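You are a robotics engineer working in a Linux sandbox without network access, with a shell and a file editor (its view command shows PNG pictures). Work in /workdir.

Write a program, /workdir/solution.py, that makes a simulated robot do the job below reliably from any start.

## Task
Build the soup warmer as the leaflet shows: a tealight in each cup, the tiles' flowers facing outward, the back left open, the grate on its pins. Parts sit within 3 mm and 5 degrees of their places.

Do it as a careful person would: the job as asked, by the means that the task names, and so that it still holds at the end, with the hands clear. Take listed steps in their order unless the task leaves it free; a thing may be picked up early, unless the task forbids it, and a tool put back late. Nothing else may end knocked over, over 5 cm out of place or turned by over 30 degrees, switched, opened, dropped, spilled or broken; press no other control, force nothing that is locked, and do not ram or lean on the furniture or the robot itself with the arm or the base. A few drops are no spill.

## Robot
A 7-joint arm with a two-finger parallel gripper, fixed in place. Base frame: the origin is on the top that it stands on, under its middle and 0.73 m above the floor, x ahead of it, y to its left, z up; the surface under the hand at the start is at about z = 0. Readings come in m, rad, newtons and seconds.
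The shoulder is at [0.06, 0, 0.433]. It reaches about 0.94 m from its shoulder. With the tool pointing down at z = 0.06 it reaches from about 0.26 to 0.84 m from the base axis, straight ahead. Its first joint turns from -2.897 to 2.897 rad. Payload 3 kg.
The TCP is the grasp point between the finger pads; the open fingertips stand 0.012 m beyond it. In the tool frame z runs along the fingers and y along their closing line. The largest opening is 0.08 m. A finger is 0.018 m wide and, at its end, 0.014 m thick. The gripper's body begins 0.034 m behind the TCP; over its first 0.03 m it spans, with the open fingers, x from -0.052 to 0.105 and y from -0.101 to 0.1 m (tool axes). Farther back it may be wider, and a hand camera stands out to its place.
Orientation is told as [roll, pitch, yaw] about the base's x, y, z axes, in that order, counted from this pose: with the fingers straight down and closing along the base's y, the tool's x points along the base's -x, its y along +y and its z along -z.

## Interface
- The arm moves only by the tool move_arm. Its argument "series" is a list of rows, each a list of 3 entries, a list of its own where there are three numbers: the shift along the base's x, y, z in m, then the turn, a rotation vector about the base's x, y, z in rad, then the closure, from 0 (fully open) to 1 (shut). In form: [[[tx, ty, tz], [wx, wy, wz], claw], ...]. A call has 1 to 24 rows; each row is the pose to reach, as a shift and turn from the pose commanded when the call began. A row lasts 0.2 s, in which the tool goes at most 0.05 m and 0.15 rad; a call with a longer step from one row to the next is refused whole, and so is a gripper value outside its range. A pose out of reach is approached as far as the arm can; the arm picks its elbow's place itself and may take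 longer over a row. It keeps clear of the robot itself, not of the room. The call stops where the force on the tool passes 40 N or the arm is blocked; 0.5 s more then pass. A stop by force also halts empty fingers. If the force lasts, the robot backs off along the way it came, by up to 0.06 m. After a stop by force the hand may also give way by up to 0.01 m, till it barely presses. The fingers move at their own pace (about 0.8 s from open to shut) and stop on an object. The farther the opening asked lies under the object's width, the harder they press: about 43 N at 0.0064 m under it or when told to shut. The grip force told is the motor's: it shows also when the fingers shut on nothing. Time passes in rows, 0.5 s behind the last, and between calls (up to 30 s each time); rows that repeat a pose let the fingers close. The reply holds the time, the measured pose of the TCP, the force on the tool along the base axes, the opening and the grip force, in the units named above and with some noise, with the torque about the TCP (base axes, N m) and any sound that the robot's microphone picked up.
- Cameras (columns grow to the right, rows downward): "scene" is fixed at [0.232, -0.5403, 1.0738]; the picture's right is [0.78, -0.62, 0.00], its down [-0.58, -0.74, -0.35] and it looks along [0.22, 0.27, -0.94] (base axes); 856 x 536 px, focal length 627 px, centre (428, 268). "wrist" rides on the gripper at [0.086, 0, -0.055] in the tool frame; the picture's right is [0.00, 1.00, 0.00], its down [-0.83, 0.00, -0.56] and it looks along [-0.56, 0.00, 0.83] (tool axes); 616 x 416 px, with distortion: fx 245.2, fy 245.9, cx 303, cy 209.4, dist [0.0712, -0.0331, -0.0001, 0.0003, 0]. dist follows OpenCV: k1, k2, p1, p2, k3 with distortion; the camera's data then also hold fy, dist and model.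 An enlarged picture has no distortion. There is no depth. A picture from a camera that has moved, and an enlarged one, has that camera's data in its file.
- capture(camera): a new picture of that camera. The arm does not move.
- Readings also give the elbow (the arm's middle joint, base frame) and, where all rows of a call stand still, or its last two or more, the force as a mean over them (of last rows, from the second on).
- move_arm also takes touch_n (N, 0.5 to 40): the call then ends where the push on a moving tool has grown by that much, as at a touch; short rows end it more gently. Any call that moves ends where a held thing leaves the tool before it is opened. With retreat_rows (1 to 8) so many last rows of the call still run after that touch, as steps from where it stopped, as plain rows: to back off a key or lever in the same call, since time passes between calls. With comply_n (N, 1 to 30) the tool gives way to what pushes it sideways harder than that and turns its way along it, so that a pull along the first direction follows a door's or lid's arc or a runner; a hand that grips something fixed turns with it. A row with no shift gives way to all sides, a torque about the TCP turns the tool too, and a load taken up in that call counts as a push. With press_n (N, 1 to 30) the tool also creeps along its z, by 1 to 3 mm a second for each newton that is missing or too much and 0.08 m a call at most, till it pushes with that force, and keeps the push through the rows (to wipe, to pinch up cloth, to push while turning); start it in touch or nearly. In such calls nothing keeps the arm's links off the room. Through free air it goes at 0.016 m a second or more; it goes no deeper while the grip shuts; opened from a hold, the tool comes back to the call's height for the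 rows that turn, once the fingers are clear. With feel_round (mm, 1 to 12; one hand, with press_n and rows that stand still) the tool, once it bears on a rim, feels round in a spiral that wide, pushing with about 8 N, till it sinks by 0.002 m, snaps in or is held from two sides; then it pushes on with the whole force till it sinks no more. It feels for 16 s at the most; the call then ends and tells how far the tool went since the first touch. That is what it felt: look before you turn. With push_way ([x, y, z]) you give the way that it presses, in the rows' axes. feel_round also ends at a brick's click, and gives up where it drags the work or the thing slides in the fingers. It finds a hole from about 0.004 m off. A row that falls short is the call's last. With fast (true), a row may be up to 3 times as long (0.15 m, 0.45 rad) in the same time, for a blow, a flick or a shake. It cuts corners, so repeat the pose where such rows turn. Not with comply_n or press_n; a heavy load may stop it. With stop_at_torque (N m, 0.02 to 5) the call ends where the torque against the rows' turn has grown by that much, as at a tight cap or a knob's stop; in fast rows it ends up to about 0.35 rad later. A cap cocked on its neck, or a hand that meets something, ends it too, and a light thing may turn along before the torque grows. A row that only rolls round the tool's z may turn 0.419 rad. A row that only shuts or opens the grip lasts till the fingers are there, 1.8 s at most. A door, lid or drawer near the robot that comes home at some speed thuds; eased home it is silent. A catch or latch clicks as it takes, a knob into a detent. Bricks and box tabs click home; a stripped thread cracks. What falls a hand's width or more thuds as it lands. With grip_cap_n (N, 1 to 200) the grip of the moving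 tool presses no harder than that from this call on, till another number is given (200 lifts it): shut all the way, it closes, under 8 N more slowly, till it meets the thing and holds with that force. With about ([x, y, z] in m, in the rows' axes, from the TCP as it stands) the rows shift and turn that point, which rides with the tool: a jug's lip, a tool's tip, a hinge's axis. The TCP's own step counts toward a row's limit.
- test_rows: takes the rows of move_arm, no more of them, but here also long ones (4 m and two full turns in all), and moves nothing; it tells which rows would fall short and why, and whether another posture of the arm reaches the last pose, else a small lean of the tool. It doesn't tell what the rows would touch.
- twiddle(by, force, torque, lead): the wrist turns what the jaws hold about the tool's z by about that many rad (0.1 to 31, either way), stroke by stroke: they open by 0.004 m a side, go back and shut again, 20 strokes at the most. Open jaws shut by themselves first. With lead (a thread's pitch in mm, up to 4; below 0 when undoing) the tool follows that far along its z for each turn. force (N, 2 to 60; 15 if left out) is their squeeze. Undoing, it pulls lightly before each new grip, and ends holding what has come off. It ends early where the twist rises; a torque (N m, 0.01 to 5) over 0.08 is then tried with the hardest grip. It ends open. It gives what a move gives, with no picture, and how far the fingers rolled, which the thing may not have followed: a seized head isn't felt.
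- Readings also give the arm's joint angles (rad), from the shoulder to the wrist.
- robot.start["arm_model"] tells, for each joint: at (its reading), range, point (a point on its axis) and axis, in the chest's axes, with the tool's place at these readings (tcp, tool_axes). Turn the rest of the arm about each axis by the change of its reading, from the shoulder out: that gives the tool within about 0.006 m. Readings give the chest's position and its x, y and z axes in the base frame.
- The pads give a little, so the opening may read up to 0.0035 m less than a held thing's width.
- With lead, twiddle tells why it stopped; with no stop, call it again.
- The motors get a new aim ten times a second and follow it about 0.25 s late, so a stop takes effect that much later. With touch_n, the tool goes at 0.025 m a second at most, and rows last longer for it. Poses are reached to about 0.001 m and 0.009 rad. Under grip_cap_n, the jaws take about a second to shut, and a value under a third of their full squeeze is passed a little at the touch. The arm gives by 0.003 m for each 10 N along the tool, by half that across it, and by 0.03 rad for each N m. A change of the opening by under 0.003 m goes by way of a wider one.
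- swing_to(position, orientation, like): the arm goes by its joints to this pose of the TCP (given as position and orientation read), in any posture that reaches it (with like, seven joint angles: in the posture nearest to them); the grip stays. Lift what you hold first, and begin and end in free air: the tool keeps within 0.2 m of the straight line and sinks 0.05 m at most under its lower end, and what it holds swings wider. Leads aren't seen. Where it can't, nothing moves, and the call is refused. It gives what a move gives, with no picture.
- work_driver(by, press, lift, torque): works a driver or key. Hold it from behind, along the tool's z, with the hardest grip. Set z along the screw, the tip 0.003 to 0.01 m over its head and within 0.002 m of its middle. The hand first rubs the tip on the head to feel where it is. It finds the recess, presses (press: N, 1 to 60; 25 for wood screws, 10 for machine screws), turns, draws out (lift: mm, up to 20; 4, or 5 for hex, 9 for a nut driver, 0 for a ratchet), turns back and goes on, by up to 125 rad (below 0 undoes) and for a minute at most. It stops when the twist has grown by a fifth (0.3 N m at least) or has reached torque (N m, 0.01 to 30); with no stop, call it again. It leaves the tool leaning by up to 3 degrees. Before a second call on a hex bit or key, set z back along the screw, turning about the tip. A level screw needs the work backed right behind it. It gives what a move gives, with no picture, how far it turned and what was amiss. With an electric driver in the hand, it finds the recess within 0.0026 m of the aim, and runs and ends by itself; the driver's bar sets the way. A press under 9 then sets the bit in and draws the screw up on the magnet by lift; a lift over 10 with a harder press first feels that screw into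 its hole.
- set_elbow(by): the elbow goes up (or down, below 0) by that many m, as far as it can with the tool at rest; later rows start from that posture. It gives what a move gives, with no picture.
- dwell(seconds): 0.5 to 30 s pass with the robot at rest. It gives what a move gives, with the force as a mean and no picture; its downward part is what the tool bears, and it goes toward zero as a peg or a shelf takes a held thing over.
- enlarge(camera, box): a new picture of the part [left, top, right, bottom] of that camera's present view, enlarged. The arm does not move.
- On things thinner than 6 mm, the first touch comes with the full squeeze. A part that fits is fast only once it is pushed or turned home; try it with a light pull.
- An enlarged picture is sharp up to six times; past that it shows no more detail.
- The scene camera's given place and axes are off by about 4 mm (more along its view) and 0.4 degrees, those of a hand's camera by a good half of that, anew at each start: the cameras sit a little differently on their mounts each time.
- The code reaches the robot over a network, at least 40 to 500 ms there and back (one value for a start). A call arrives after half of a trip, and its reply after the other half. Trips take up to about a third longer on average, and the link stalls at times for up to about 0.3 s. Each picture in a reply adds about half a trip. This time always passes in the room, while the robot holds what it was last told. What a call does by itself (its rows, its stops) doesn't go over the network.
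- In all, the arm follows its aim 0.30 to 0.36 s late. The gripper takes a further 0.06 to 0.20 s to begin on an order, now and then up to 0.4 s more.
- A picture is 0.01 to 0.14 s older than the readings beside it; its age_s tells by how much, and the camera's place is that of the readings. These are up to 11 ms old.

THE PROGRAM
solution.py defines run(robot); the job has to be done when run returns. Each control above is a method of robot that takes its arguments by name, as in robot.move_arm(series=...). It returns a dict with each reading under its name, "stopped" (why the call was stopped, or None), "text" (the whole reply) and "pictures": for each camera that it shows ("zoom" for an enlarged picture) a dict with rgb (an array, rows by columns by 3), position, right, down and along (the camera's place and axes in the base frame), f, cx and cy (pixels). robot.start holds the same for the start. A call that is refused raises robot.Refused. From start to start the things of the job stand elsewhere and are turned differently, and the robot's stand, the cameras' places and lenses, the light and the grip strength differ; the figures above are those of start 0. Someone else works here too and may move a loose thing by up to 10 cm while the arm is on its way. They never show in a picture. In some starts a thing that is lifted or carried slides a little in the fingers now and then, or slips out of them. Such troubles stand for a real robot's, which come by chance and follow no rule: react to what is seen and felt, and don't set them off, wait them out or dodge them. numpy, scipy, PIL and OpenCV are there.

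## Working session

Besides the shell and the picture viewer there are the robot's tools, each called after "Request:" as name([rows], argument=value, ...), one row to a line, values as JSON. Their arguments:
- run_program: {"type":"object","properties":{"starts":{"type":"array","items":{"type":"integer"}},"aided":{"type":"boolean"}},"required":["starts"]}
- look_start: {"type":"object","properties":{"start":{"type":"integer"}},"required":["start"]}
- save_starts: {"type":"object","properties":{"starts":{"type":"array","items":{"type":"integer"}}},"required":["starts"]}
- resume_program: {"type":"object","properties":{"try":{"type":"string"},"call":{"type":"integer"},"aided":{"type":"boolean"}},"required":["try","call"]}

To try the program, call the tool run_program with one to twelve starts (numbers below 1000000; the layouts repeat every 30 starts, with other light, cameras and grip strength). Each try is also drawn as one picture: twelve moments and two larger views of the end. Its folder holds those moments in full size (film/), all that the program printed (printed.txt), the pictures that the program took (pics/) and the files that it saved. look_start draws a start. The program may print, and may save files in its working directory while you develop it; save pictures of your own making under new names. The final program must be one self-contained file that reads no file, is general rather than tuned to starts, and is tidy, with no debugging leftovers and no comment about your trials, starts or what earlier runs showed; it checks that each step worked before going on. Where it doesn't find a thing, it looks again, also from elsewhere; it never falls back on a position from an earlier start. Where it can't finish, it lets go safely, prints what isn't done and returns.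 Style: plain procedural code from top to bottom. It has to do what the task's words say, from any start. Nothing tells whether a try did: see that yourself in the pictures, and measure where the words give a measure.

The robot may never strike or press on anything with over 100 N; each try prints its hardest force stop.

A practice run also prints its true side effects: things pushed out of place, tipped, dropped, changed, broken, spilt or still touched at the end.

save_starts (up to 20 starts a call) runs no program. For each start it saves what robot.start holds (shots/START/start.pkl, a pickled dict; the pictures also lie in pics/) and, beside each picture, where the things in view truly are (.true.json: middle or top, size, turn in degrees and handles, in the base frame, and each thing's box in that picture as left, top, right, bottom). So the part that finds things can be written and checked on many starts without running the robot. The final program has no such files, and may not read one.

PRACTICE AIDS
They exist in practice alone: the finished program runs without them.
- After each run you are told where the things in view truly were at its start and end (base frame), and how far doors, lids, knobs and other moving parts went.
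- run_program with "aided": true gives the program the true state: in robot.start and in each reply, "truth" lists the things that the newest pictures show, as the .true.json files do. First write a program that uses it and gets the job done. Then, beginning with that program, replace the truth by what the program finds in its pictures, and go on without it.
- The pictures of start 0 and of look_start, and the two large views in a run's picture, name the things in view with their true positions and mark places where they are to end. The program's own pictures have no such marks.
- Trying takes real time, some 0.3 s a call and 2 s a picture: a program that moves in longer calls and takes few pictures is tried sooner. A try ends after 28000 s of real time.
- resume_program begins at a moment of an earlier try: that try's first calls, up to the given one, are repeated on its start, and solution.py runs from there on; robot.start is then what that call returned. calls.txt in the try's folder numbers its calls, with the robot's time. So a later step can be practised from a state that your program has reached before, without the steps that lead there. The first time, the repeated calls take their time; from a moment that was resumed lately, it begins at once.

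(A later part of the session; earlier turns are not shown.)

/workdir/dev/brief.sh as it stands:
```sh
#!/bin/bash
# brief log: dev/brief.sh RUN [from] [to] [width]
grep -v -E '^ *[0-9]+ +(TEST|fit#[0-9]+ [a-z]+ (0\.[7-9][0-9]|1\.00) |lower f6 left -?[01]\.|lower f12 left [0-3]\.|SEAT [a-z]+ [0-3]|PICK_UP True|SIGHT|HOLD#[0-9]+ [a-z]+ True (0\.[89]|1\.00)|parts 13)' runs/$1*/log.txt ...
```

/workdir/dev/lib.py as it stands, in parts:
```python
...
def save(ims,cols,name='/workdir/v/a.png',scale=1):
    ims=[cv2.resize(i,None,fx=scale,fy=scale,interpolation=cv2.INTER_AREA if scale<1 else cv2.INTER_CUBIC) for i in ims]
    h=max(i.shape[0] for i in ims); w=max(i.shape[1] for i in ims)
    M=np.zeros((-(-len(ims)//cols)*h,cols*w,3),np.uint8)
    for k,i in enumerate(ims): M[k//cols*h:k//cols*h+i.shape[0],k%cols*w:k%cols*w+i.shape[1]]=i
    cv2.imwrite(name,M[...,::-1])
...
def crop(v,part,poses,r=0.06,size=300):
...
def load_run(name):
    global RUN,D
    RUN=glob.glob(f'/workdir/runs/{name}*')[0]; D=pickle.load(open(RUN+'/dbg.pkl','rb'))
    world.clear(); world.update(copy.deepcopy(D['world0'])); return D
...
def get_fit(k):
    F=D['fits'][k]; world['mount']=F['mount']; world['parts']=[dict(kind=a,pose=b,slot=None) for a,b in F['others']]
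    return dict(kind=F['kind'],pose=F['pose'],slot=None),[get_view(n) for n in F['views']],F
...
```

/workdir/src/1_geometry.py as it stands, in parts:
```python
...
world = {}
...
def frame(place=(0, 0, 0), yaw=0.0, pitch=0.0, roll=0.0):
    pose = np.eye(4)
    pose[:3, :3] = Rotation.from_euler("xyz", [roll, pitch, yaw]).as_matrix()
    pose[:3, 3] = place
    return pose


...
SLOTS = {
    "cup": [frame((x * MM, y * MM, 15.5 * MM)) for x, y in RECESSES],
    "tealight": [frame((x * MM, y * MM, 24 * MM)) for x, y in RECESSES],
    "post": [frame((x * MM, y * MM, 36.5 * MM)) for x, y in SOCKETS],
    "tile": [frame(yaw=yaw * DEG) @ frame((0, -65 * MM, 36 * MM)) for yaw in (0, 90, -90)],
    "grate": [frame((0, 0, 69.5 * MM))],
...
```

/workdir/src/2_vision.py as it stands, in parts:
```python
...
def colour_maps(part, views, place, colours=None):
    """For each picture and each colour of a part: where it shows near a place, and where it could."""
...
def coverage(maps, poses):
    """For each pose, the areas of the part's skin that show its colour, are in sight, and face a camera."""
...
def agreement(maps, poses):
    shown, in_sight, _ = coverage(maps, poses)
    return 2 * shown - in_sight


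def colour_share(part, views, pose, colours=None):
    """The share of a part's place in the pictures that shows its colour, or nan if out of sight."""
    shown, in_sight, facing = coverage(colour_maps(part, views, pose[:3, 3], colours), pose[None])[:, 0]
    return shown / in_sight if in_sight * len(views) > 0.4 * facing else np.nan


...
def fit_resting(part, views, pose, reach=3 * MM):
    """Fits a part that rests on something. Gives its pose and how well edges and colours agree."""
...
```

View /workdir/v/a.png

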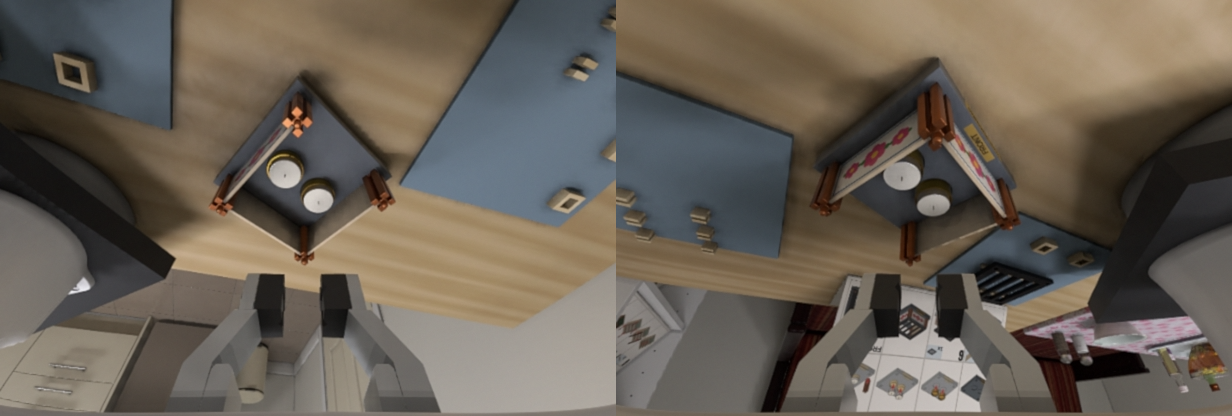

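Request:
run_program(starts=[252,253,254,255,256,257,258,259,260,261,262,263])

```text
start 252: the program ran to its end; ended at 503 s after 247 calls; force stops 0; side effects: none; picture: runs/028_start252/film.png
truly, at the start (base frame, m): warmer base middle [0.38, 0.3, 0.011], turned 0.0 degrees; candle cup middle [0.558, 0.19, 0.017], turned -87.0 degrees; tealight middle [0.57, 0.295, 0.016], turned 0.0 degrees; candle cup middle [0.683, 0.179, 0.017], turned -24.0 degrees; tealight middle [0.655, 0.295, 0.016], turned 0.0 degrees; grooved post middle [0.555, 0.13, 0.037], turned -20.0 degrees; grooved post middle [0.819, 0.305, 0.037], turned -21.0 degrees; grooved post middle [0.251, 0.162, 0.037], turned -18.0 degrees; grooved post middle [0.493, 0.125, 0.037], turned -104.0 degrees; flowered tile middle [0.655, 0.351, 0.033], turned 0.0 degrees; flowered tile middle [0.655, 0.397, 0.033], turned 0.0 degrees; flowered tile middle [0.655, 0.443, 0.033], turned 0.0 degrees; pot grate middle [0.115, 0.36, 0.021], turned 0.0 degrees; parts board middle [0.655, 0.315, 0.011], turned 0.0 degrees; leaflet middle [0.186, 0.57, 0.133], turned 0.0 degrees
truly, at the end (base frame, m): warmer base middle [0.38, 0.3, 0.011], turned 0.0 degrees; candle cup middle [0.352, 0.299, 0.026], turned -12.0 degrees; tealight middle [0.409, 0.3, 0.035], turned -2.0 degrees; candle cup middle [0.408, 0.299, 0.026], turned 2.0 degrees; tealight middle [0.352, 0.299, 0.035], turned 24.0 degrees; grooved post middle [0.445, 0.365, 0.048], turned 0.0 degrees; grooved post middle [0.315, 0.365, 0.048], turned 0.0 degrees; grooved post middle [0.315, 0.235, 0.048], turned 0.0 degrees; grooved post middle [0.445, 0.235, 0.048], turned -90.0 degrees; flowered tile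 middle [0.444, 0.3, 0.047], turned 90.0 degrees; flowered tile middle [0.315, 0.3, 0.047], turned -90.0 degrees; flowered tile middle [0.38, 0.234, 0.047], turned 0.0 degrees; pot grate middle [0.38, 0.299, 0.081], turned 0.0 degrees; leaflet middle [0.186, 0.57, 0.133], turned 0.0 degrees; parts board middle [0.105, 0.315, 0.011], turned 0.0 degrees; parts board middle [0.655, 0.316, 0.011], turned 0.0 degrees

start 253: the program ran to its end; ended at 705 s after 288 calls; force stops 0; side effects: none; picture: runs/028_start253/film.png
truly, at the start (base frame, m): warmer base middle [0.491, 0.148, 0.011], turned -91.0 degrees; candle cup middle [0.708, 0.181, 0.017], turned -164.0 degrees; tealight middle [0.67, 0.295, 0.016], turned 0.0 degrees; candle cup middle [0.747, 0.105, 0.009], turned -124.0 degrees; tealight middle [0.811, 0.296, 0.016], turned 23.0 degrees; grooved post middle [0.774, 0.182, 0.045], turned -71.0 degrees; grooved post middle [0.624, 0.22, 0.045], turned 4.0 degrees; grooved post middle [0.19, 0.258, 0.045], turned -10.0 degrees; grooved post middle [0.259, 0.155, 0.037], turned 68.0 degrees; flowered tile middle [0.755, 0.351, 0.033], turned 0.0 degrees; flowered tile middle [0.755, 0.397, 0.033], turned 0.0 degrees; flowered tile middle [0.755, 0.443, 0.033], turned 0.0 degrees; pot grate middle [0.177, 0.36, 0.021], turned 0.0 degrees; leaflet middle [0.296, 0.576, 0.133], turned 0.0 degrees; parts board middle [0.168, 0.315, 0.011], turned 0.0 degrees; parts board middle [0.755, 0.315, 0.011], turned 0.0 degrees
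truly, at the end (base frame, m): warmer base middle [0.491, 0.148, 0.011], turned -91.0 degrees; candle cup middle [0.49, 0.12, 0.026], turned -132.0 degrees; tealight middle [0.489, 0.119, 0.035], turned -13.0 degrees; candle cup middle [0.491, 0.176, 0.026], turned -105.0 degrees; tealight middle [0.491, 0.176, 0.035], turned 21.0 degrees; grooved post middle [0.424, 0.085, 0.048], turned 90.0 degrees; grooved post middle [0.557, 0.212, 0.048], turned -1.0 degrees; grooved post middle [0.554, 0.082, 0.048], turned -91.0 degrees; grooved post middle [0.427, 0.214, 0.048], turned 88.0 degrees; flowered tile middle [0.49, 0.084, 0.047], turned -1.0 degrees; flowered tile middle [0.491, 0.212, 0.047], turned 179.0 degrees; flowered tile middle [0.425, 0.15, 0.047], turned -91.0 degrees; pot grate middle [0.491, 0.148, 0.081], turned -91.0 degrees; parts board middle [0.755, 0.315, 0.011], turned 0.0 degrees; parts board middle [0.168, 0.315, 0.011], turned 0.0 degrees

start 254: the program ran to its end; ended at 501 s after 238 calls; force stops 0; side effects: none; picture: runs/028_start254/film.png
truly, at the start (base frame, m): warmer base middle [0.414, -0.166, 0.011], turned 131.0 degrees; candle cup middle [0.635, -0.365, 0.017], turned 130.0 degrees; tealight middle [0.633, -0.271, 0.016], turned -32.0 degrees; candle cup middle [0.701, -0.447, 0.017], turned -46.0 degrees; tealight middle [0.755, -0.34, 0.016], turned -146.0 degrees; grooved post middle [0.881, -0.173, 0.037], turned -120.0 degrees; grooved post middle [0.784, -0.046, 0.037], turned -49.0 degrees; grooved post middle [0.349, 0.011, 0.045], turned -176.0 degrees; grooved post middle [0.318, -0.024, 0.045], turned -48.0 degrees; flowered tile middle [0.735, -0.267, 0.033], turned -32.0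 degrees; flowered tile middle [0.759, -0.228, 0.033], turned -32.0 degrees; flowered tile middle [0.783, -0.189, 0.033], turned -32.0 degrees; pot grate middle [0.372, 0.139, 0.021], turned -45.0 degrees; leaflet middle [0.567, 0.242, 0.133], turned -45.0 degrees; parts board middle [0.333, 0.114, 0.011], turned -45.0 degrees
truly, at the end (base frame, m): warmer base middle [0.414, -0.166, 0.011], turned 131.0 degrees; candle cup middle [0.433, -0.188, 0.026], turned 124.0 degrees; tealight middle [0.433, -0.187, 0.035], turned -35.0 degrees; candle cup middle [0.395, -0.145, 0.026], turned 53.0 degrees; tealight middle [0.396, -0.144, 0.035], turned -147.0 degrees; grooved post middle [0.407, -0.258, 0.048], turned -48.0 degrees; grooved post middle [0.505, -0.172, 0.048], turned -49.0 degrees; grooved post middle [0.322, -0.16, 0.048], turned 131.0 degrees; grooved post middle [0.42, -0.074, 0.048], turned -49.0 degrees; flowered tile middle [0.456, -0.215, 0.047], turned 41.0 degrees; flowered tile middle [0.462, -0.124, 0.047], turned 131.0 degrees; flowered tile middle [0.371, -0.118, 0.047], turned -139.0 degrees; pot grate middle [0.415, -0.166, 0.081], turned -49.0 degrees; parts board middle [0.333, 0.114, 0.011], turned -45.0 degrees; parts board middle [0.716, -0.298, 0.011], turned -32.0 degrees

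start 255: the program ran to its end; ended at 551 s after 276 calls; force stops 0; side effects: none; picture: runs/028_start255/film.png
truly, at the start (base frame, m): warmer base middle [0.481, -0.127, 0.011], turned -45.0 degrees; candle cup middle [0.521, -0.328, 0.017], turned 59.0 degrees; tealight middle [0.612, -0.265, 0.016], turned -45.0 degrees; candle cup middle [0.573, -0.479, 0.009], turned -65.0 degrees; tealight middle [0.672, -0.349, 0.016], turned 137.0 degrees; grooved post middle [0.798, -0.364, 0.045], turned -111.0 degrees; grooved post middle [0.557, -0.407, 0.037], turned 120.0 degrees; grooved post middle [0.311, -0.157, 0.037], turned 31.0 degrees; grooved post middle [0.292, -0.197, 0.037], turned 12.0 degrees; flowered tile middle [0.711, -0.285, 0.033], turned -45.0 degrees; flowered tile middle [0.744, -0.253, 0.033], turned -45.0 degrees; flowered tile middle [0.776, -0.22, 0.033], turned -45.0 degrees; pot grate middle [0.334, 0.103, 0.021], turned -45.0 degrees; parts board middle [0.686, -0.311, 0.011], turned -45.0 degrees
truly, at the end (base frame, m): warmer base middle [0.48, -0.127, 0.011], turned -45.0 degrees; candle cup middle [0.5, -0.147, 0.026], turned 118.0 degrees; tealight middle [0.461, -0.108, 0.035], turned -33.0 degrees; candle cup middle [0.461, -0.108, 0.026], turned -33.0 degrees; tealight middle [0.499, -0.147, 0.035], turned -177.0 degrees; grooved post middle [0.572, -0.128, 0.048], turned -135.0 degrees; grooved post middle [0.48, -0.219, 0.048], turned 134.0 degrees; grooved post middle [0.388, -0.127, 0.048], turned 45.0 degrees; grooved post middle [0.48, -0.036, 0.048], turned 45.0 degrees; flowered tile middle [0.434, -0.173, 0.047], turned -45.0 degrees; flowered tile middle [0.526, -0.174, 0.047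], turned 45.0 degrees; flowered tile middle [0.434, -0.082, 0.047], turned -135.0 degrees; pot grate middle [0.48, -0.127, 0.081], turned -45.0 degrees; leaflet middle [0.531, 0.206, 0.133], turned -45.0 degrees; parts board middle [0.295, 0.078, 0.011], turned -45.0 degrees; parts board middle [0.683, -0.313, 0.011], turned -45.0 degrees

start 256: the program ran to its end; ended at 537 s after 261 calls; force stops 0; side effects: none; picture: runs/028_start256/film.png
truly, at the start (base frame, m): warmer base middle [0.516, -0.162, 0.011], turned -45.0 degrees; candle cup middle [0.579, -0.382, 0.017], turned -49.0 degrees; tealight middle [0.647, -0.3, 0.016], turned -45.0 degrees; candle cup middle [0.503, -0.473, 0.009], turned -99.0 degrees; tealight middle [0.768, -0.459, 0.016], turned 31.0 degrees; grooved post middle [0.492, -0.31, 0.037], turned 39.0 degrees; grooved post middle [0.673, -0.516, 0.037], turned 125.0 degrees; grooved post middle [0.349, -0.195, 0.037], turned 16.0 degrees; grooved post middle [0.443, -0.289, 0.037], turned -73.0 degrees; flowered tile middle [0.747, -0.321, 0.033], turned -45.0 degrees; flowered tile middle [0.779, -0.288, 0.033], turned -45.0 degrees; flowered tile middle [0.812, -0.256, 0.033], turned -45.0 degrees; pot grate middle [0.374, 0.063, 0.021], turned -46.0 degrees; leaflet middle [0.567, 0.171, 0.133], turned -45.0 degrees; parts board middle [0.335, 0.039, 0.011], turned -46.0 degrees
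truly, at the end (base frame, m): warmer base middle [0.516, -0.162, 0.011], turned -45.0 degrees; candle cup middle [0.537, -0.183, 0.026], turned -93.0 degrees; tealight middle [0.497, -0.144, 0.035], turned -32.0 degrees; candle cup middle [0.497, -0.143, 0.026], turned -67.0 degrees; tealight middle [0.537, -0.183, 0.035], turned 128.0 degrees; grooved post middle [0.516, -0.255, 0.048], turned 45.0 degrees; grooved post middle [0.425, -0.163, 0.048], turned -136.0 degrees; grooved post middle [0.609, -0.162, 0.048], turned 45.0 degrees; grooved post middle [0.516, -0.071, 0.048], turned -44.0 degrees; flowered tile middle [0.47, -0.209, 0.047], turned -45.0 degrees; flowered tile middle [0.563, -0.209, 0.047], turned 45.0 degrees; flowered tile middle [0.471, -0.117, 0.047], turned -135.0 degrees; pot grate middle [0.517, -0.163, 0.081], turned -45.0 degrees; parts board middle [0.335, 0.039, 0.011], turned -46.0 degrees; leaflet middle [0.567, 0.171, 0.133], turned -45.0 degrees; parts board middle [0.72, -0.347, 0.011], turned -45.0 degrees

start 257: the program ran to its end; ended at 650 s after 300 calls; force stops 0; side effects: none; picture: runs/028_start257/film.png
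truly, at the start (base frame, m): warmer base middle [0.38, 0.3, 0.011], turned 0.0 degrees; candle cup middle [0.539, 0.088, 0.009], turned -120.0 degrees; tealight middle [0.444, 0.161, 0.008], turned 83.0 degrees; candle cup middle [0.646, 0.16, 0.014], turned 119.0 degrees; tealight middle [0.682, 0.283, 0.016], turned -23.0 degrees; grooved post middle [0.816, 0.152, 0.037], turned -178.0 degrees; grooved post middle [0.688, 0.481, 0.037], turned 132.0 degrees; grooved post middle [0.268, 0.146, 0.037], turned 69.0 degrees; flowered tile middle [0.655, 0.351, 0.033], turned 0.0 degrees; flowered tile middle [0.655, 0.397, 0.033], turned 0.0 degrees; flowered tile middle [0.655, 0.443, 0.033], turned 0.0 degrees; pot grate middle [0.085, 0.355, 0.021], turned -2.0 degrees; leaflet middle [0.18, 0.572, 0.133], turned 0.0 degrees; parts board middle [0.074, 0.31, 0.011], turned -2.0 degrees; parts board middle [0.655, 0.315, 0.011], turned 0.0 degrees
truly, at the end (base frame, m): warmer base middle [0.38, 0.3, 0.011], turned 0.0 degrees; candle cup middle [0.407, 0.3, 0.026], turned -87.0 degrees; tealight middle [0.353, 0.301, 0.035], turned 105.0 degrees; candle cup middle [0.352, 0.301, 0.026], turned 164.0 degrees; tealight middle [0.407, 0.3, 0.035], turned 51.0 degrees; grooved post middle [0.445, 0.235, 0.048], turned 0.0 degrees; grooved post middle [0.315, 0.235, 0.048], turned -90.0 degrees; grooved post middle [0.445, 0.365, 0.048], turned 91.0 degrees; grooved post middle [0.315, 0.365, 0.048], turned 90.0 degrees; flowered tile middle [0.445, 0.3, 0.047], turned 90.0 degrees; flowered tile middle [0.314, 0.301, 0.047], turned -90.0 degrees; pot grate middle [0.379, 0.301, 0.081], turned 0.0 degrees; parts board middle [0.655, 0.316, 0.011], turned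 0.0 degrees; leaflet middle [0.18, 0.572, 0.133], turned 0.0 degrees; parts board middle [0.074, 0.311, 0.011], turned -2.0 degrees

start 258: the program ran to its end; ended at 545 s after 271 calls; force stops 2, the hardest at 40 N; side effects: none; picture: runs/028_start258/film.png
truly, at the start (base frame, m): warmer base middle [0.481, -0.056, 0.011], turned -45.0 degrees; candle cup middle [0.428, -0.222, 0.009], turned -75.0 degrees; tealight middle [0.612, -0.194, 0.016], turned -45.0 degrees; candle cup middle [0.573, -0.381, 0.009], turned 11.0 degrees; tealight middle [0.637, -0.331, 0.016], turned -13.0 degrees; grooved post middle [0.627, -0.453, 0.037], turned 110.0 degrees; grooved post middle [0.741, -0.442, 0.037], turned 79.0 degrees; grooved post middle [0.344, -0.024, 0.01], turned -90.0 degrees; grooved post middle [0.315, -0.099, 0.037], turned -119.0 degrees; flowered tile middle [0.711, -0.215, 0.033], turned -45.0 degrees; flowered tile middle [0.744, -0.182, 0.033], turned -45.0 degrees; flowered tile middle [0.776, -0.15, 0.033], turned -45.0 degrees; pot grate middle [0.314, 0.193, 0.021], turned -42.0 degrees; leaflet middle [0.547, 0.268, 0.133], turned -45.0 degrees; parts board middle [0.276, 0.167, 0.011], turned -42.0 degrees
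truly, at the end (base frame, m): warmer base middle [0.481, -0.056, 0.011], turned -45.0 degrees; candle cup middle [0.501, -0.075, 0.026], turned -54.0 degrees; tealight middle [0.461, -0.037, 0.035], turned -30.0 degrees; candle cup middle [0.461, -0.037, 0.026], turned 47.0 degrees; tealight middle [0.501, -0.075, 0.035], turned 14.0 degrees; grooved post middle [0.573, -0.056, 0.048], turned 135.0 degrees; grooved post middle [0.481, 0.036, 0.048], turned 134.0 degrees; grooved post middle [0.481, -0.148, 0.048], turned 134.0 degrees; grooved post middle [0.389, -0.056, 0.048], turned -135.0 degrees; flowered tile middle [0.528, -0.102, 0.047], turned 45.0 degrees; flowered tile middle [0.435, -0.102, 0.047], turned -45.0 degrees; flowered tile middle [0.435, -0.01, 0.047], turned -135.0 degrees; pot grate middle [0.481, -0.057, 0.081], turned -45.0 degrees; leaflet middle [0.547, 0.268, 0.133], turned -45.0 degrees; parts board middle [0.687, -0.239, 0.011], turned -45.0 degrees; parts board middle [0.276, 0.167, 0.011], turned -42.0 degrees

start 259: the program ran to its end; ended at 583 s after 250 calls; force stops 0; side effects: none; picture: runs/028_start259/film.png
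truly, at the start (base frame, m): warmer base middle [0.38, 0.3, 0.011], turned 0.0 degrees; candle cup middle [0.569, 0.13, 0.009], turned 149.0 degrees; tealight middle [0.57, 0.295, 0.016], turned 0.0 degrees; candle cup middle [0.714, 0.121, 0.009], turned 78.0 degrees; tealight middle [0.679, 0.291, 0.016], turned -178.0 degrees; grooved post middle [0.841, 0.225, 0.037], turned -60.0 degrees; grooved post middle [0.826, 0.317, 0.037], turned 162.0 degrees; grooved post middle [0.287, 0.155, 0.01], turned -104.0 degrees; grooved post middle [0.337, 0.127, 0.037], turned -100.0 degrees; flowered tile middle [0.655, 0.351, 0.033], turned 0.0 degrees; flowered tile middle [0.655, 0.397, 0.033], turned 0.0 degrees; flowered tile middle [0.655, 0.443, 0.033], turned 0.0 degrees; pot grate middle [0.115, 0.36, 0.021], turned 0.0 degrees; parts board middle [0.655, 0.315, 0.011], turned 0.0 degrees; parts board middle [0.105, 0.315, 0.011], turned 0.0 degrees; leaflet middle [0.18, 0.572, 0.133], turned 0.0 degrees
truly, at the end (base frame, m): warmer base middle [0.38, 0.3, 0.011], turned 0.0 degrees; candle cup middle [0.408, 0.299, 0.026], turned -171.0 degrees; tealight middle [0.353, 0.3, 0.035], turned 17.0 degrees; candle cup middle [0.353, 0.3, 0.026], turned 115.0 degrees; tealight middle [0.408, 0.299, 0.035], turned -140.0 degrees; grooved post middle [0.315, 0.365, 0.048], turned 0.0 degrees; grooved post middle [0.315, 0.235, 0.048], turned 90.0 degrees; grooved post middle [0.445, 0.235, 0.048], turned 90.0 degrees; grooved post middle [0.445, 0.365, 0.048], turned -91.0 degrees; flowered tile middle [0.444, 0.299, 0.047], turned 90.0 degrees; flowered tile middle [0.315, 0.299, 0.047], turned -90.0 degrees; flowered tile middle [0.38, 0.235, 0.047],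 turned 0.0 degrees; pot grate middle [0.379, 0.299, 0.081], turned 0.0 degrees; parts board middle [0.105, 0.315, 0.011], turned 0.0 degrees; leaflet middle [0.18, 0.572, 0.133], turned 0.0 degrees; parts board middle [0.655, 0.314, 0.011], turned 0.0 degrees

start 260: the program ran to its end; ended at 580 s after 248 calls; force stops 0; side effects: none; picture: runs/028_start260/film.png
truly, at the start (base frame, m): warmer base middle [0.35, 0.173, 0.011], turned -1.0 degrees; candle cup middle [0.508, 0.201, 0.014], turned 11.0 degrees; tealight middle [0.57, 0.295, 0.016], turned 0.0 degrees; candle cup middle [0.613, 0.108, 0.009], turned 48.0 degrees; tealight middle [0.648, 0.263, 0.016], turned 71.0 degrees; grooved post middle [0.543, 0.122, 0.037], turned -21.0 degrees; grooved post middle [0.778, 0.435, 0.045], turned -109.0 degrees; grooved post middle [0.233, 0.142, 0.037], turned 31.0 degrees; grooved post middle [0.207, 0.211, 0.045], turned -161.0 degrees; flowered tile middle [0.655, 0.351, 0.033], turned 0.0 degrees; flowered tile middle [0.655, 0.397, 0.033], turned 0.0 degrees; flowered tile middle [0.655, 0.443, 0.033], turned 0.0 degrees; pot grate middle [0.115, 0.36, 0.021], turned 0.0 degrees; parts board middle [0.655, 0.315, 0.011], turned 0.0 degrees
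truly, at the end (base frame, m): warmer base middle [0.35, 0.173, 0.011], turned -1.0 degrees; candle cup middle [0.322, 0.174, 0.026], turned 38.0 degrees; tealight middle [0.321, 0.174, 0.035], turned 107.0 degrees; candle cup middle [0.378, 0.173, 0.026], turned 69.0 degrees; tealight middle [0.377, 0.173, 0.035], turned 73.0 degrees; grooved post middle [0.416, 0.237, 0.048], turned -1.0 degrees; grooved post middle [0.283, 0.11, 0.048], turned 89.0 degrees; grooved post middle [0.286, 0.24, 0.048], turned -1.0 degrees; grooved post middle [0.413, 0.107, 0.048], turned 178.0 degrees; flowered tile middle [0.414, 0.171, 0.047], turned 89.0 degrees; flowered tile middle [0.348, 0.108, 0.047], turned -1.0 degrees; flowered tile middle [0.284, 0.175, 0.047], turned -91.0 degrees; pot grate middle [0.35, 0.174, 0.081], turned -2.0 degrees; parts board middle [0.105, 0.315, 0.011], turned 0.0 degrees; parts board middle [0.655, 0.313, 0.011], turned 0.0 degrees

start 261: the program ran to its end; ended at 626 s after 259 calls; force stops 0; side effects: none; picture: runs/028_start261/film.png
truly, at the start (base frame, m): warmer base middle [0.351, -0.099, 0.011], turned 47.0 degrees; candle cup middle [0.491, -0.299, 0.009], turned 41.0 degrees; tealight middle [0.576, -0.159, 0.016], turned -45.0 degrees; candle cup middle [0.583, -0.272, 0.017], turned -45.0 degrees; tealight middle [0.653, -0.289, 0.016], turned -51.0 degrees; grooved post middle [0.541, -0.231, 0.045], turned 147.0 degrees; grooved post middle [0.762, -0.306, 0.037], turned 9.0 degrees; grooved post middle [0.276, 0.088, 0.045], turned 114.0 degrees; grooved post middle [0.312, 0.025, 0.037], turned -4.0 degrees; flowered tile middle [0.676, -0.18, 0.033], turned -45.0 degrees; flowered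 tile middle [0.709, -0.147, 0.033], turned -45.0 degrees; flowered tile middle [0.741, -0.115, 0.033], turned -45.0 degrees; pot grate middle [0.298, 0.208, 0.021], turned -43.0 degrees; parts board middle [0.651, -0.205, 0.011], turned -45.0 degrees; leaflet middle [0.519, 0.295, 0.133], turned -45.0 degrees
truly, at the end (base frame, m): warmer base middle [0.351, -0.099, 0.011], turned 47.0 degrees; candle cup middle [0.37, -0.079, 0.026], turned 131.0 degrees; tealight middle [0.369, -0.08, 0.035], turned -58.0 degrees; candle cup middle [0.332, -0.119, 0.026], turned 53.0 degrees; tealight middle [0.332, -0.118, 0.035], turned -70.0 degrees; grooved post middle [0.354, -0.191, 0.048], turned 136.0 degrees; grooved post middle [0.443, -0.097, 0.048], turned 47.0 degrees; grooved post middle [0.259, -0.101, 0.048], turned 46.0 degrees; grooved post middle [0.348, -0.007, 0.048], turned -44.0 degrees; flowered tile middle [0.398, -0.144, 0.047], turned 47.0 degrees; flowered tile middle [0.307, -0.147, 0.047], turned -43.0 degrees; flowered tile middle [0.396, -0.053, 0.047], turned 137.0 degrees; pot grate middle [0.351, -0.099, 0.081], turned -134.0 degrees; parts board middle [0.26, 0.182, 0.011], turned -43.0 degrees; parts board middle [0.65, -0.206, 0.011], turned -45.0 degrees

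start 262: the program ran to its end; ended at 500 s after 230 calls; force stops 0; side effects: none; picture: runs/028_start262/film.png
truly, at the start (base frame, m): warmer base middle [0.38, 0.3, 0.011], turned 0.0 degrees; candle cup middle [0.548, 0.2, 0.017], turned 116.0 degrees; tealight middle [0.57, 0.295, 0.016], turned 0.0 degrees; candle cup middle [0.667, 0.097, 0.009], turned 119.0 degrees; tealight middle [0.671, 0.297, 0.016], turned -138.0 degrees; grooved post middle [0.816, 0.338, 0.037], turned 167.0 degrees; grooved post middle [0.802, 0.227, 0.037], turned 157.0 degrees; grooved post middle [0.329, 0.125, 0.037], turned 148.0 degrees; grooved post middle [0.259, 0.138, 0.037], turned -93.0 degrees; flowered tile middle [0.655, 0.351, 0.033], turned 0.0 degrees; flowered tile middle [0.655, 0.397, 0.033], turned 0.0 degrees; flowered tile middle [0.655, 0.443, 0.033], turned 0.0 degrees; pot grate middle [0.121, 0.356, 0.021], turned -3.0 degrees
truly, at the end (base frame, m): warmer base middle [0.38, 0.3, 0.011], turned 0.0 degrees; candle cup middle [0.408, 0.301, 0.026], turned 135.0 degrees; tealight middle [0.408, 0.301, 0.035], turned 11.0 degrees; candle cup middle [0.352, 0.301, 0.026], turned 157.0 degrees; tealight middle [0.353, 0.301, 0.035], turned -89.0 degrees; grooved post middle [0.445, 0.235, 0.048], turned 90.0 degrees; grooved post middle [0.445, 0.365, 0.048], turned -180.0 degrees; grooved post middle [0.315, 0.365, 0.048], turned -180.0 degrees; grooved post middle [0.315, 0.235, 0.048], turned -90.0 degrees; flowered tile middle [0.445, 0.301, 0.047], turned 90.0 degrees; flowered tile middle [0.316, 0.301, 0.047], turned -90.0 degrees; flowered tile middle [0.38, 0.236, 0.047], turned 0.0 degrees; pot grate middle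 [0.38, 0.3, 0.081], turned 0.0 degrees; parts board middle [0.109, 0.312, 0.011], turned -3.0 degrees; leaflet middle [0.18, 0.572, 0.133], turned 0.0 degrees; parts board middle [0.655, 0.317, 0.011], turned 0.0 degrees

start 263: the program ran to its end; ended at 516 s after 233 calls; force stops 0; side effects: none; picture: runs/028_start263/film.png
truly, at the start (base frame, m): warmer base middle [0.334, -0.197, 0.011], turned -6.0 degrees; candle cup middle [0.535, -0.289, 0.017], turned -47.0 degrees; tealight middle [0.59, -0.238, 0.016], turned -47.0 degrees; candle cup middle [0.487, -0.449, 0.009], turned 6.0 degrees; tealight middle [0.646, -0.362, 0.016], turned -10.0 degrees; grooved post middle [0.631, -0.455, 0.045], turned 172.0 degrees; grooved post middle [0.572, -0.367, 0.045], turned 160.0 degrees; flowered tile middle [0.689, -0.262, 0.033], turned -47.0 degrees; flowered tile middle [0.722, -0.23, 0.033], turned -47.0 degrees; flowered tile middle [0.756, -0.199, 0.033], turned -47.0 degrees; pot grate middle [0.3, 0.138, 0.021], turned -45.0 degrees; parts board middle [0.662, -0.286, 0.011], turned -47.0 degrees
truly, at the end (base frame, m): warmer base middle [0.334, -0.197, 0.011], turned -6.0 degrees; candle cup middle [0.306, -0.195, 0.026], turned -44.0 degrees; tealight middle [0.363, -0.199, 0.035], turned -52.0 degrees; candle cup middle [0.362, -0.199, 0.026], turned 23.0 degrees; tealight middle [0.306, -0.195, 0.035], turned -97.0 degrees; grooved post middle [0.392, -0.269, 0.048], turned 175.0 degrees; grooved post middle [0.405, -0.139, 0.048], turned 174.0 degrees; grooved post middle [0.276, -0.126, 0.048], turned -6.0 degrees; grooved post middle [0.263, -0.256, 0.048], turned 174.0 degrees; flowered tile middle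 [0.327, -0.263, 0.047], turned -6.0 degrees; flowered tile middle [0.398, -0.203, 0.047], turned 84.0 degrees; flowered tile middle [0.269, -0.191, 0.047], turned -96.0 degrees; pot grate middle [0.334, -0.198, 0.081], turned 174.0 degrees; parts board middle [0.262, 0.113, 0.011], turned -45.0 degrees; parts board middle [0.662, -0.286, 0.011], turned -47.0 degrees
```

```bash
cd /workdir; for r in runs/028_*; do echo "== $r $(cat $r/printed.txt | head -3) $(tail -1 $r/log.txt)"; grep -E 'LOSE|INSERT|SET_DOWN|SLIDE|failed|Trace|left the tool|its limit|heard' $r/log.txt | cut -c1-130 | head -10; done; grep INSPECT runs/028_start257/log.txt; python3 - <<'E'
import cv2,numpy as np,glob
f=sorted(glob.glob('runs/028_start257/pics/*_wrist.png'))
cv2.imwrite('v/a.png',np.hstack([cv2.imread(x) for x in f[-4:-2]]))
E
```

```text
== runs/028_start252  247 END cpu 64 t 503
147  MOVE {} z157.4 F [0.1, 0.0, -0.3] T [0.02, 0.04, -0.01] gap 0.0 stopped in row 5: the held thing left the tool
147 TRAVEL failed (317.7 234.2 118.9 y-0.0 t26.0) (252.4 161.3 157.4 y-17.4 t25.8)
147 LOSE post (250.0 162.0 135.9 y72.6 t0.2)
181 INSERT False gap 3.4
== runs/028_start253  288 END cpu 87 t 705
 30  MOVE {} z122.4 F [0.3, -0.4, -0.3] T [0.0, -0.01, 0.03] gap 0.0 stopped in row 5: the held thing left the tool
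 30 TRAVEL failed (490.5 176.1 80.5 y88.8 t0.0) (744.9 105.8 122.4 y78.5 t0.2)
 30 LOSE cup (744.9 105.8 114.0 y-11.5 t0.2)
 93 CHOOSE tealight cost 21.8 part (809.8 296.2 16.0 y-0.9 t0.0) hand (813.1 300.1 38.1 y50.0 t17.0) -> (745.5 282.0 38.1 y50.0 t1
102 LOSE tealight (742.6 277.5 16.0 y-0.9 t0.0)
145  MOVE {} z158.5 F [0.9, 0.0, 0.2] T [0.01, -0.01, -0.04] gap 0.02 heard: thud
146  MOVE {} z158.1 F [0.2, 0.8, -0.1] T [-0.01, 0.01, -0.02] gap 0.0 stopped: the held thing left the tool
146 TRAVEL failed (553.2 81.7 119.5 y-1.2 t0.0) (773.4 181.3 158.1 y18.4 t0.1)
146 LOSE post (773.1 181.2 136.8 y18.4 t0.1)
226  MOVE {} z144.6 F [0.3, 0.6, -1.0] T [0.0, -0.02, 0.03] gap 0.0 stopped in row 5: the held thing left the tool
== runs/028_start254  238 END cpu 71 t 501
111   LOSE post (348.2 11.4 47.2 y68.2 t0.1)
== runs/028_start255  276 END cpu 82 t 550
 35 SET_DOWN
 71 SET_DOWN
166   LOSE post (291.9 -197.5 36.5 y10.5 t0.1)
== runs/028_start256  261 END cpu 71 t 537
 68 INSERT False gap 36.6
 79 CHOOSE tealight cost 26.9 part (768.4 -457.6 17.0 y-6.8 t0.1) hand (768.0 -456.9 40.1 y120.0 t40.0) -> (743.8 -450.5 40.1 y120
 88 LOSE tealight (744.8 -451.4 16.1 y-6.8 t0.2)
187 INSERT False gap 3.6
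231 INSERT False gap 3.6
== runs/028_start257  300 END cpu 87 t 649
 78 INSERT False gap 36.6
113  MOVE {} z159.1 F [0.7, 1.0, 0.2] T [-0.04, 0.01, 0.01] gap 0.0001 stopped: the held thing left the tool
113 TRAVEL failed (443.9 235.0 119.4 y-0.0 t0.0) (548.9 248.5 159.1 y0.1 t0.5)
113 LOSE post (548.8 248.6 137.0 y90.1 t0.5)
159 CHOOSE post cost 6.8 part (169.0 120.0 10.3 y-102.9 t90.0) hand (174.4 120.0 34.3 y-0.0 t58.0) -> (242.0 101.9 34.3 y-0.0 t58.
168 LOSE post (237.0 102.8 11.1 y-102.7 t90.1)
181 SET_DOWN
== runs/028_start258  271 END cpu 90 t 545
 92 CHOOSE post cost 2.1 part (344.4 -23.5 10.7 y-40.7 t90.0) hand (339.7 -25.2 34.8 y20.0 t17.0) -> (389.2 24.3 34.8 y20.0 t17.0)
 99 MOVE {'press_n': 5, 'push_way': [0, 0, -1]} z34.3 F [-0.1, 0.0, 0.6] T [0.01, 0.02, 0.01] gap 0.0 stops so far: 1, the hardest
100 LOSE post (365.7 -1.9 10.1 y-40.4 t89.9)
104 CHOOSE post cost 2.7 part (362.4 -3.6 10.0 y-41.5 t90.0) hand (359.1 -9.4 33.4 y60.0 t10.0) -> (408.5 40.1 33.4 y60.0 t10.0) S
111 MOVE {'press_n': 5, 'push_way': [0, 0, -1]} z33.8 F [0.0, -0.2, 0.4] T [0.02, 0.0, -0.02] gap 0.0051 stops so far: 2, the hard
112 LOSE post (392.0 26.0 10.1 y-41.1 t90.1)
123 SET_DOWN
== runs/028_start259  250 END cpu 67 t 583
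 97 SET_DOWN
== runs/028_start260  248 END cpu 80 t 580
== runs/028_start261  259 END cpu 95 t 626
220  LOSE tile (398.5 -143.8 47.0 y46.6 t0.0)
239  LOSE tile (398.5 -143.8 47.0 y46.6 t0.0)
== runs/028_start262  230 END cpu 66 t 500
== runs/028_start263  233 END cpu 64 t 516
284 INSPECT [282, 284] po 1.69 c0.81 d0.7 | po 1.69 c0.80 d1.0 | cu 0.75 c0.07 d1.2 | cu 0.74 c0.12 d1.7 | ti 1.56 c0.61 d0.4 0.9/-1.3 | ti 1.71 c0.72 d1.7 1.8/-2.0 | ti 1.81 c0.84 d1.3 4.2/-8.0 | te 1.92 c0.91 d1.6 | te 1.91 c0.89 d1.7 | po 1.78 c0.81 d1.2 | po 1.76 c0.84 d0.9
```

View /workdir/v/a.png

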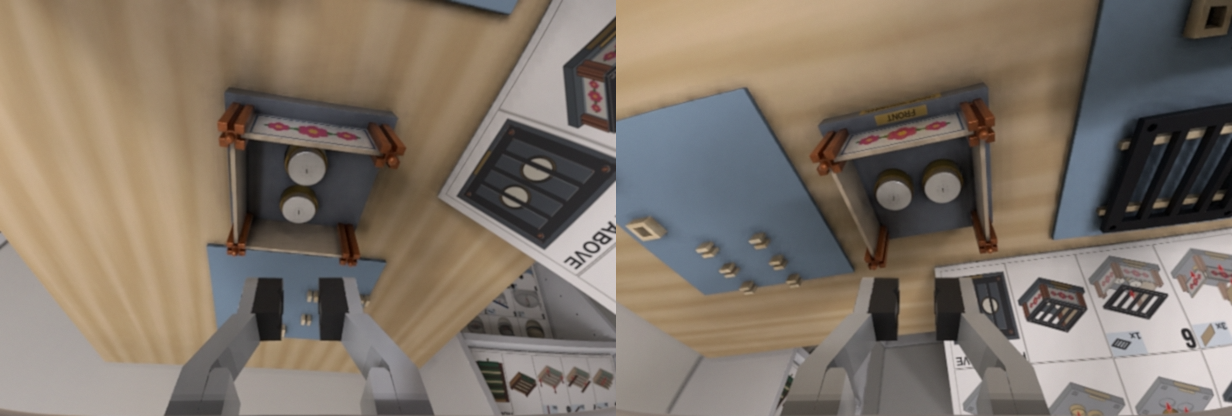

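```bash
cd /workdir; dev/brief.sh 028_start255 22 40 170 | head -24; echo; awk '$1>=214 && $1<=243' runs/028_start261/log.txt | cut -c1-330 | grep -v -E 'lower|fit#' | head -24
```

```text
 24 mount [0.06 0.56 -1.95 | 0.2 0.1 -0.1]
 24 CHOOSE cup cost 20.0 part (522.1 -329.7 17.1 y-2.1 t0.2) hand (521.5 -329.3 27.4 y147.9 t5.8) -> (499.6 -146.7 36.8 y165.0 t6.0) 
 28 fit#19 cup 0.62 [-0.76 0.88 -2.56 | -0.0 -0.2 -0.0] 
 28 LOCATE cup 1.53 (519.4 -327.3 17.0 y3.9 t0.0) 
 35 SET_DOWN
 40 MOVE {'touch_n': 4} z14.8 F [0.4, 0.1, 0.2] gap 0.0442 stopped in row 20: touch
 40 lower f4 left 14.6 off [1.05 0.75] 0.1

214   MOVE {'touch_n': 12} z66.6 F [-0.5, -1.1, 0.2] T [0.0, 0.03, 0.0] gap 0.0034 stopped in row 13: touch
216 SEAT tile 2
216   LOOK_AROUND [351.27 -99.19  11.  ]
220  LOSE tile (398.5 -143.8 47.0 y46.6 t0.0)
220 INSPECT [218, 220] po 1.72 c0.80 d0.7 | po 1.62 c0.69 d0.4 | po 1.77 c0.83 d0.4 | po 1.51 c0.69 d1.0 | cu 0.91 c0.13 d1.5 | cu 0.98 c0.12 d1.5 | ti 1.55 c0.67 d1.1 2.4/-5.8 | ti 1.78 c0.83 d2.9 5.2/-7.1 | te 1.94 c0.94 d1.3 | te 1.97 c0.97 d1.2
220  LOOK_AROUND [ 398.52 -143.82]
224 DISCOVER tile [222, 224] ['(407.3 -149.3 29.4 y46.5 t0.0)'] doubts []
224 CHOOSE tile cost 2.5 part (407.3 -149.3 29.4 y46.5 t0.0) hand (407.3 -149.3 45.4 y46.5 t0.0) -> (398.5 -143.8 63.0 y46.6 t0.0)  t532 [-0.56  0.04  0.21  2.94  0.7   0.08 -1.26]
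228   LOCATE tile 1.46 (398.7 -144.8 47.1 y46.7 t0.1) 
228  SIGHT False gap 14.8
228 PICK_UP False gap 14.8
228 CHOOSE tile cost 2.8 part (398.7 -144.8 47.1 y46.7 t0.1) hand (398.7 -144.7 63.1 y46.7 t0.1) -> (398.5 -143.8 63.0 y46.6 t0.0)  t542 [-0.38  0.28 -0.02  2.75  0.05  0.12 -1.25]
232   LOCATE tile 1.48 (398.7 -144.8 46.9 y46.7 t0.1) 
234   LOCATE tile 1.49 (398.6 -144.8 46.8 y46.6 t0.1) 
234  SIGHT False gap 14.8
234 PICK_UP False gap 14.8
234   LOOK_AROUND [351.27 -99.19  11.  ]
239  LOSE tile (398.5 -143.8 47.0 y46.6 t0.0)
239 INSPECT [237, 239] po 1.74 c0.79 d0.9 | po 1.63 c0.71 d0.5 | po 1.80 c0.83 d0.2 | po 1.39 c0.69 d0.9 | cu 0.95 c0.13 d1.5 | cu 0.95 c0.13 d1.8 | ti 1.54 c0.66 d1.2 2.3/-5.8 | ti 1.80 c0.82 d2.6 5.1/-7.0 | te 1.94 c0.93 d1.5 | te 1.96 c0.97 d1.0
239  LOOK_AROUND [ 398.52 -143.82]
243 DISCOVER tile [241, 243] ['(398.5 -143.8 47.0 y46.6 t0.0)'] doubts []
243 CHOOSE grate cost 20.6 part (298.7 208.4 19.6 y136.9 t0.0) hand (300.3 210.1 28.9 y46.9 t19.0) -> (352.9 -100.7 89.8 y-43.4 t19.0)  t587 [-0.41  0.04  0.07  2.93  0.75  0.09 -1.29]
```

```bash
cd /workdir; awk '$1>=28 && $1<=42' runs/028_start255/log.txt | cut -c1-150 | head -20; awk '$1>=62 && $1<=72' runs/028_start255/log.txt | cut -c1-150 | head -12; cat dev/lib.py | head -60
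```

```text
 28    fit#19 cup 0.62 [-0.76 0.88 -2.56 | -0.0 -0.2 -0.0] 
 28   LOCATE cup 1.53 (519.4 -327.3 17.0 y3.9 t0.0) 
 29  lower f6 left -1.8 off [ 0.79 -0.38] 0.3
 30 PICK_UP True gap 44.2
 34  fit#35 base 0.89 [-0.68 0.00 0.00 | -0.0 -0.0 0.0] 
 35 HOLD#36 cup True 0.97 [-1.56  0.09  2.11] [ 0.04 -0.18  0.  ] 
 35 SET_DOWN
 39  HOLD#37 cup True 1.00 [-0.16  0.01  0.11] [0.06 0.09 0.01] 
 40   MOVE {'touch_n': 4} z14.8 F [0.4, 0.1, 0.2] T [0.0, 0.0, 0.03] gap 0.0442 stopped in row 20: touch
 40  lower f4 left 14.6 off [1.05 0.75] 0.1
 41 CHOOSE cup cost 20.2 part (572.6 -478.3 6.9 y-1.6 t0.2) hand (572.6 -478.4 16.4 y-121.6 t0.2) -> (460.2 -106.9 36.0 y-89.9 t0.0)  t77 [-1.02  0.61
 62    fit#44 cup 0.97 [0.41 -0.98 -0.61 | 0.0 0.0 0.0] 
 64    fit#45 cup 0.97 [-0.22 0.02 -0.50 | -0.0 -0.0 0.0] 
 65  lower f6 left -3.4 off [1.25 0.42] 0.4
 66 PICK_UP True gap 44.0
 70  fit#46 base 0.95 [-0.13 -0.20 0.00 | -0.0 -0.0 0.0] 
 71 HOLD#47 cup True 1.00 [-0.22  0.02 -0.13] [-0.03 -0.16  0.  ] 
 71 SET_DOWN
import pickle,glob,sys,time,json,os
for f in sorted(glob.glob('/workdir/src/*.py')): exec(compile(open(f).read(),f,'exec'))
np.set_printoptions(precision=1,suppress=True,linewidth=200)
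def load_survey(n):
    d=glob.glob(f'/workdir/runs/00[78]_start{n}')[0]
    D=pickle.load(open(d+'/D.pkl','rb'))
    T=list({tuple(x['centre']):x for _,_,t in D for x in t}.values())
    world.clear(); world.update(mount=np.eye(4),gap=0.08,held=None,hold=None,parts=[],lost=[],tall=np.zeros(MAP_POINTS.shape[:2],np.float32))
    views=[]; st=pickle.load(open(f'/workdir/shots/{n}/start.pkl','rb')); note(st); learn_arm(st); learn_lens(st['pictures']['wrist'])
    for c,(p,R),_ in D:
        H=np.eye(4); H[:3,:3]=R@np.diag([-1,1,-1]); H[:3,3]=p; world['hand']=H; views.append(make_view(c)); views[-1]['rgb']=rgb_of(views[-1])
    return views,T
def rgb_of(v): return (np.clip(cv2.cvtColor(v['lab'],cv2.COLOR_Lab2RGB),0,1)*255).astype(np.uint8)
COL=dict(wood=(90,70,40),blue=(0,0,255),slate=(0,200,200),white=(255,255,255),black=(0,120,0),copper=(255,80,0),gold=(255,255,0),pink=(255,0,255))
def classes(v):
    im=np.zeros(v['lab'].shape,np.uint8)
    for k,c in COL.items(): im[shows(v,k)]=c
    return im
def save(ims,cols,name='/workdir/v/a.png',scale=1):
    ims=[cv2.resize(i,None,fx=scale,fy=scale,interpolation=cv2.INTER_AREA if scale<1 else cv2.INTER_CUBIC) for i in ims]
    h=max(i.shape[0] for i in ims); w=max(i.shape[1] for i in ims)
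    M=np.zeros((-(-len(ims)//cols)*h,cols*w,3),np.uint8)
    for k,i in enumerate(ims): M[k//cols*h:k//cols*h+i.shape[0],k%cols*w:k%cols*w+i.shape[1]]=i
    cv2.imwrite(name,M[...,::-1])
def truth_pose(t):
    return frame(t['centre'],yaw=t['yaw']*DEG)
def draw_part(im,part,pose,v,col=(0,255,0),sc=1):
    pts,tan,o=visible_edges(part,pose,v)
    if len(pts):
        for u,oo in zip(project(v,apply(pose,pts)),o):
            cv2.circle(im,tuple(np.round((u+.5)*sc*16-8).astype(int)),10,col if oo else (255,0,255),-1,cv2.LINE_AA,4)
def crop(v,part,poses,r=0.06,size=300):
    c=project(v,poses[0][:3,3]); h=r*pixels_per_metre(v,poses[0][:3,3]); sc=size/(2*h)
    M=np.array([[sc,0,size/2-sc*c[0]],[0,sc,size/2-sc*c[1]]]); im=cv2.warpAffine(rgb_of(v),M,(size,size),flags=cv2.INTER_CUBIC)
    for pose,col in zip(poses,[(0,255,0),(255,0,0),(0,0,255)]):
        pts,tan,o=visible_edges(part,pose,v)
        if len(pts):
            for u,oo in zip(project(v,apply(pose,pts)),o):
                cv2.circle(im,tuple(np.round(((u-c)*sc+size/2)*16).astype(int)),16 if oo else 6,col,-1,cv2.LINE_AA,4)
    return im
import copy
def load_run(name):
    global RUN,D
    RUN=glob.glob(f'/workdir/runs/{name}*')[0]; D=pickle.load(open(RUN+'/dbg.pkl','rb'))
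    world.clear(); world.update(copy.deepcopy(D['world0'])); return D
def get_view(n,tall=False):
    f=sorted([g for g in glob.glob(f'{RUN}/pics/*.png') if '/000_' not in g],key=lambda g:int(g.split('/')[-1].split('_')[0]))[sorted(D['pics']).index(n)]; meta=D['pics'][n]
    world['gap']=meta['gap']; keep=world['held']
    world['held']=meta['held'] and dict(kind=meta['held'][0],pose=meta['held'][1])
    v=make_view(dict(meta,rgb=cv2.imread(f)[...,::-1].copy())); world['held']=keep; v['n']=n
    return cover_tall_things(v) if tall else v
def get_fit(k):
    F=D['fits'][k]; world['mount']=F['mount']; world['parts']=[dict(kind=a,pose=b,slot=None) for a,b in F['others']]
    return dict(kind=F['kind'],pose=F['pose'],slot=None),[get_view(n) for n in F['views']],F
def overlay(v,part,poses):
    im=rgb_of(v).copy()
    for p,c in zip(poses,[(0,255,0),(255,0,0),(0,0,255)]): draw_part(im,part,p,v,c)
    return im
def truth_of(n,kind,near):
    ts=[t for t in D['tr'][n] or [] if kind in t['name']]
```

```bash
cd /workdir; python3 - <<'E'
import pickle,glob,numpy as np
d=pickle.load(open('runs/028_start255/dbg.pkl','rb'))
for n,k,r in d['moves']:
    if 58<=n<=66:
        print(n,{a:b for a,b in k.items() if a not in('series','like','orientation')},[round(x[0][2]*1000,1) for x in k.get('series',[])],r['position'],r['t'],r['stopped'])
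E
cat runs/02[678]_*/log.txt | grep 'lower f6 left' | awk '{print int($5+(($5<0)?-0.5:0.5))}' | sort -n | uniq -c | tr '\n' ';'; grep -c -E 'lower f6 left -(1\.[5-9]|[2-9])' runs/02[678]_*/log.txt | grep -v ':0'
```

```text
58 {} [1.2, 1.2, 1.2, 5.0, 15.0, 30.0, 50.0, 70.0, 70.0, 70.0] [0.4608, -0.1051, 0.104] 112.5 None
60 {'position': [0.381139037060527, -0.3832554246280652, 0.1040732514171471]} [] [0.3809, -0.3836, 0.1045] 115.6 None
61 {} [-6.4, -6.4, -6.4] [0.3813, -0.3828, 0.0993] 116.9 None
63 {'touch_n': 6} [-28.6, -57.2, -57.2, -57.2] [0.3807, -0.3851, 0.0438] 120.7 None
65 {'touch_n': 6} [0.0, -3.6, -7.2, -10.8, -14.4, -18.1, -21.7, -25.3, -25.3] [0.3824, -0.3838, 0.0151] 123.5 None
66 {} [0.0, 0.0, 0.0] [0.3822, -0.3838, 0.0151] 125.2 None
      2 -4;      7 -3;     38 -2;    192 -1;    411 0;    208 1;     45 2;      4 3;runs/026_start190/log.txt:1
runs/026_start210/log.txt:2
runs/026_start212/log.txt:4
runs/026_start214/log.txt:2
runs/026_start220/log.txt:3
runs/026_start228/log.txt:2
runs/026_start229/log.txt:1
runs/026_start233/log.txt:2
runs/027_start243/log.txt:4
runs/027_start244/log.txt:2
runs/027_start245/log.txt:1
runs/027_start247/log.txt:1
runs/027_start248/log.txt:2
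runs/027_start249/log.txt:2
runs/027_start251/log.txt:2
runs/028_start254/log.txt:2
runs/028_start255/log.txt:4
runs/028_start256/log.txt:2
runs/028_start257/log.txt:1
runs/028_start258/log.txt:1
runs/028_start260/log.txt:3
runs/028_start261/log.txt:2
runs/028_start263/log.txt:1
```

```bash
cd /workdir; cat > /tmp/t.py <<'E'
exec(open('/workdir/dev/lib.py').read())
D=load_run('028_start261')
ks=[k for k,F in enumerate(D['fits']) if F['kind']=='tile' and F['views'] in ([218,220],[237,239]) and abs(F['pose'][0,3]-0.3985)<0.002]
ims=[]
for k in ks:
    part,V,F=get_fit(k); world['parts'].append(part)
    poses=np.array([part['pose'],part['pose']@frame(yaw=np.pi)])
    m=colour_maps(part,V,part['pose'][:3,3])
    print(k,F['views'],F['out'][1],(agreement(m,poses)*1e3).round(2).tolist(),(coverage(m,poses)*1e3).round(2).tolist(),colour_share(part,V,part['pose']),fit_resting(part,V,part['pose'])[1])
    if not ims: ims=[crop(v,part,[part['pose'],F['out'][0]],0.11,420) for v in V]
if not ks:
    ks=[k for k,F in enumerate(D['fits']) if F['kind']=='tile' and F['views']==[218,220]]
    part,V,F=get_fit(ks[0]); world['parts'].append(part)
    B=[p for p in world['parts'] if p['kind']=='base'][0]['pose']
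    part=dict(kind='tile',pose=B@SLOTS['tile'][0],slot=0); world['parts'].append(part)
    poses=np.array([part['pose'],part['pose']@frame(yaw=np.pi)])
    m=colour_maps(part,V,part['pose'][:3,3])
    print(part['pose'][:3,3]*1e3,(agreement(m,poses)*1e3).round(2).tolist(),(coverage(m,poses)*1e3).round(2).tolist(),colour_share(part,V,part['pose']),fit_resting(part,V,part['pose'])[1])
    ims=[crop(v,part,[part['pose']],0.11,420) for v in V]
save(ims,2)
E
python3 /tmp/t.py
```

```text
[ 398.5 -143.8   47. ] [-0.06, -0.08] [[0.01, 0.0], [0.08, 0.08], [4.02, 3.24]] nan 0.0
```

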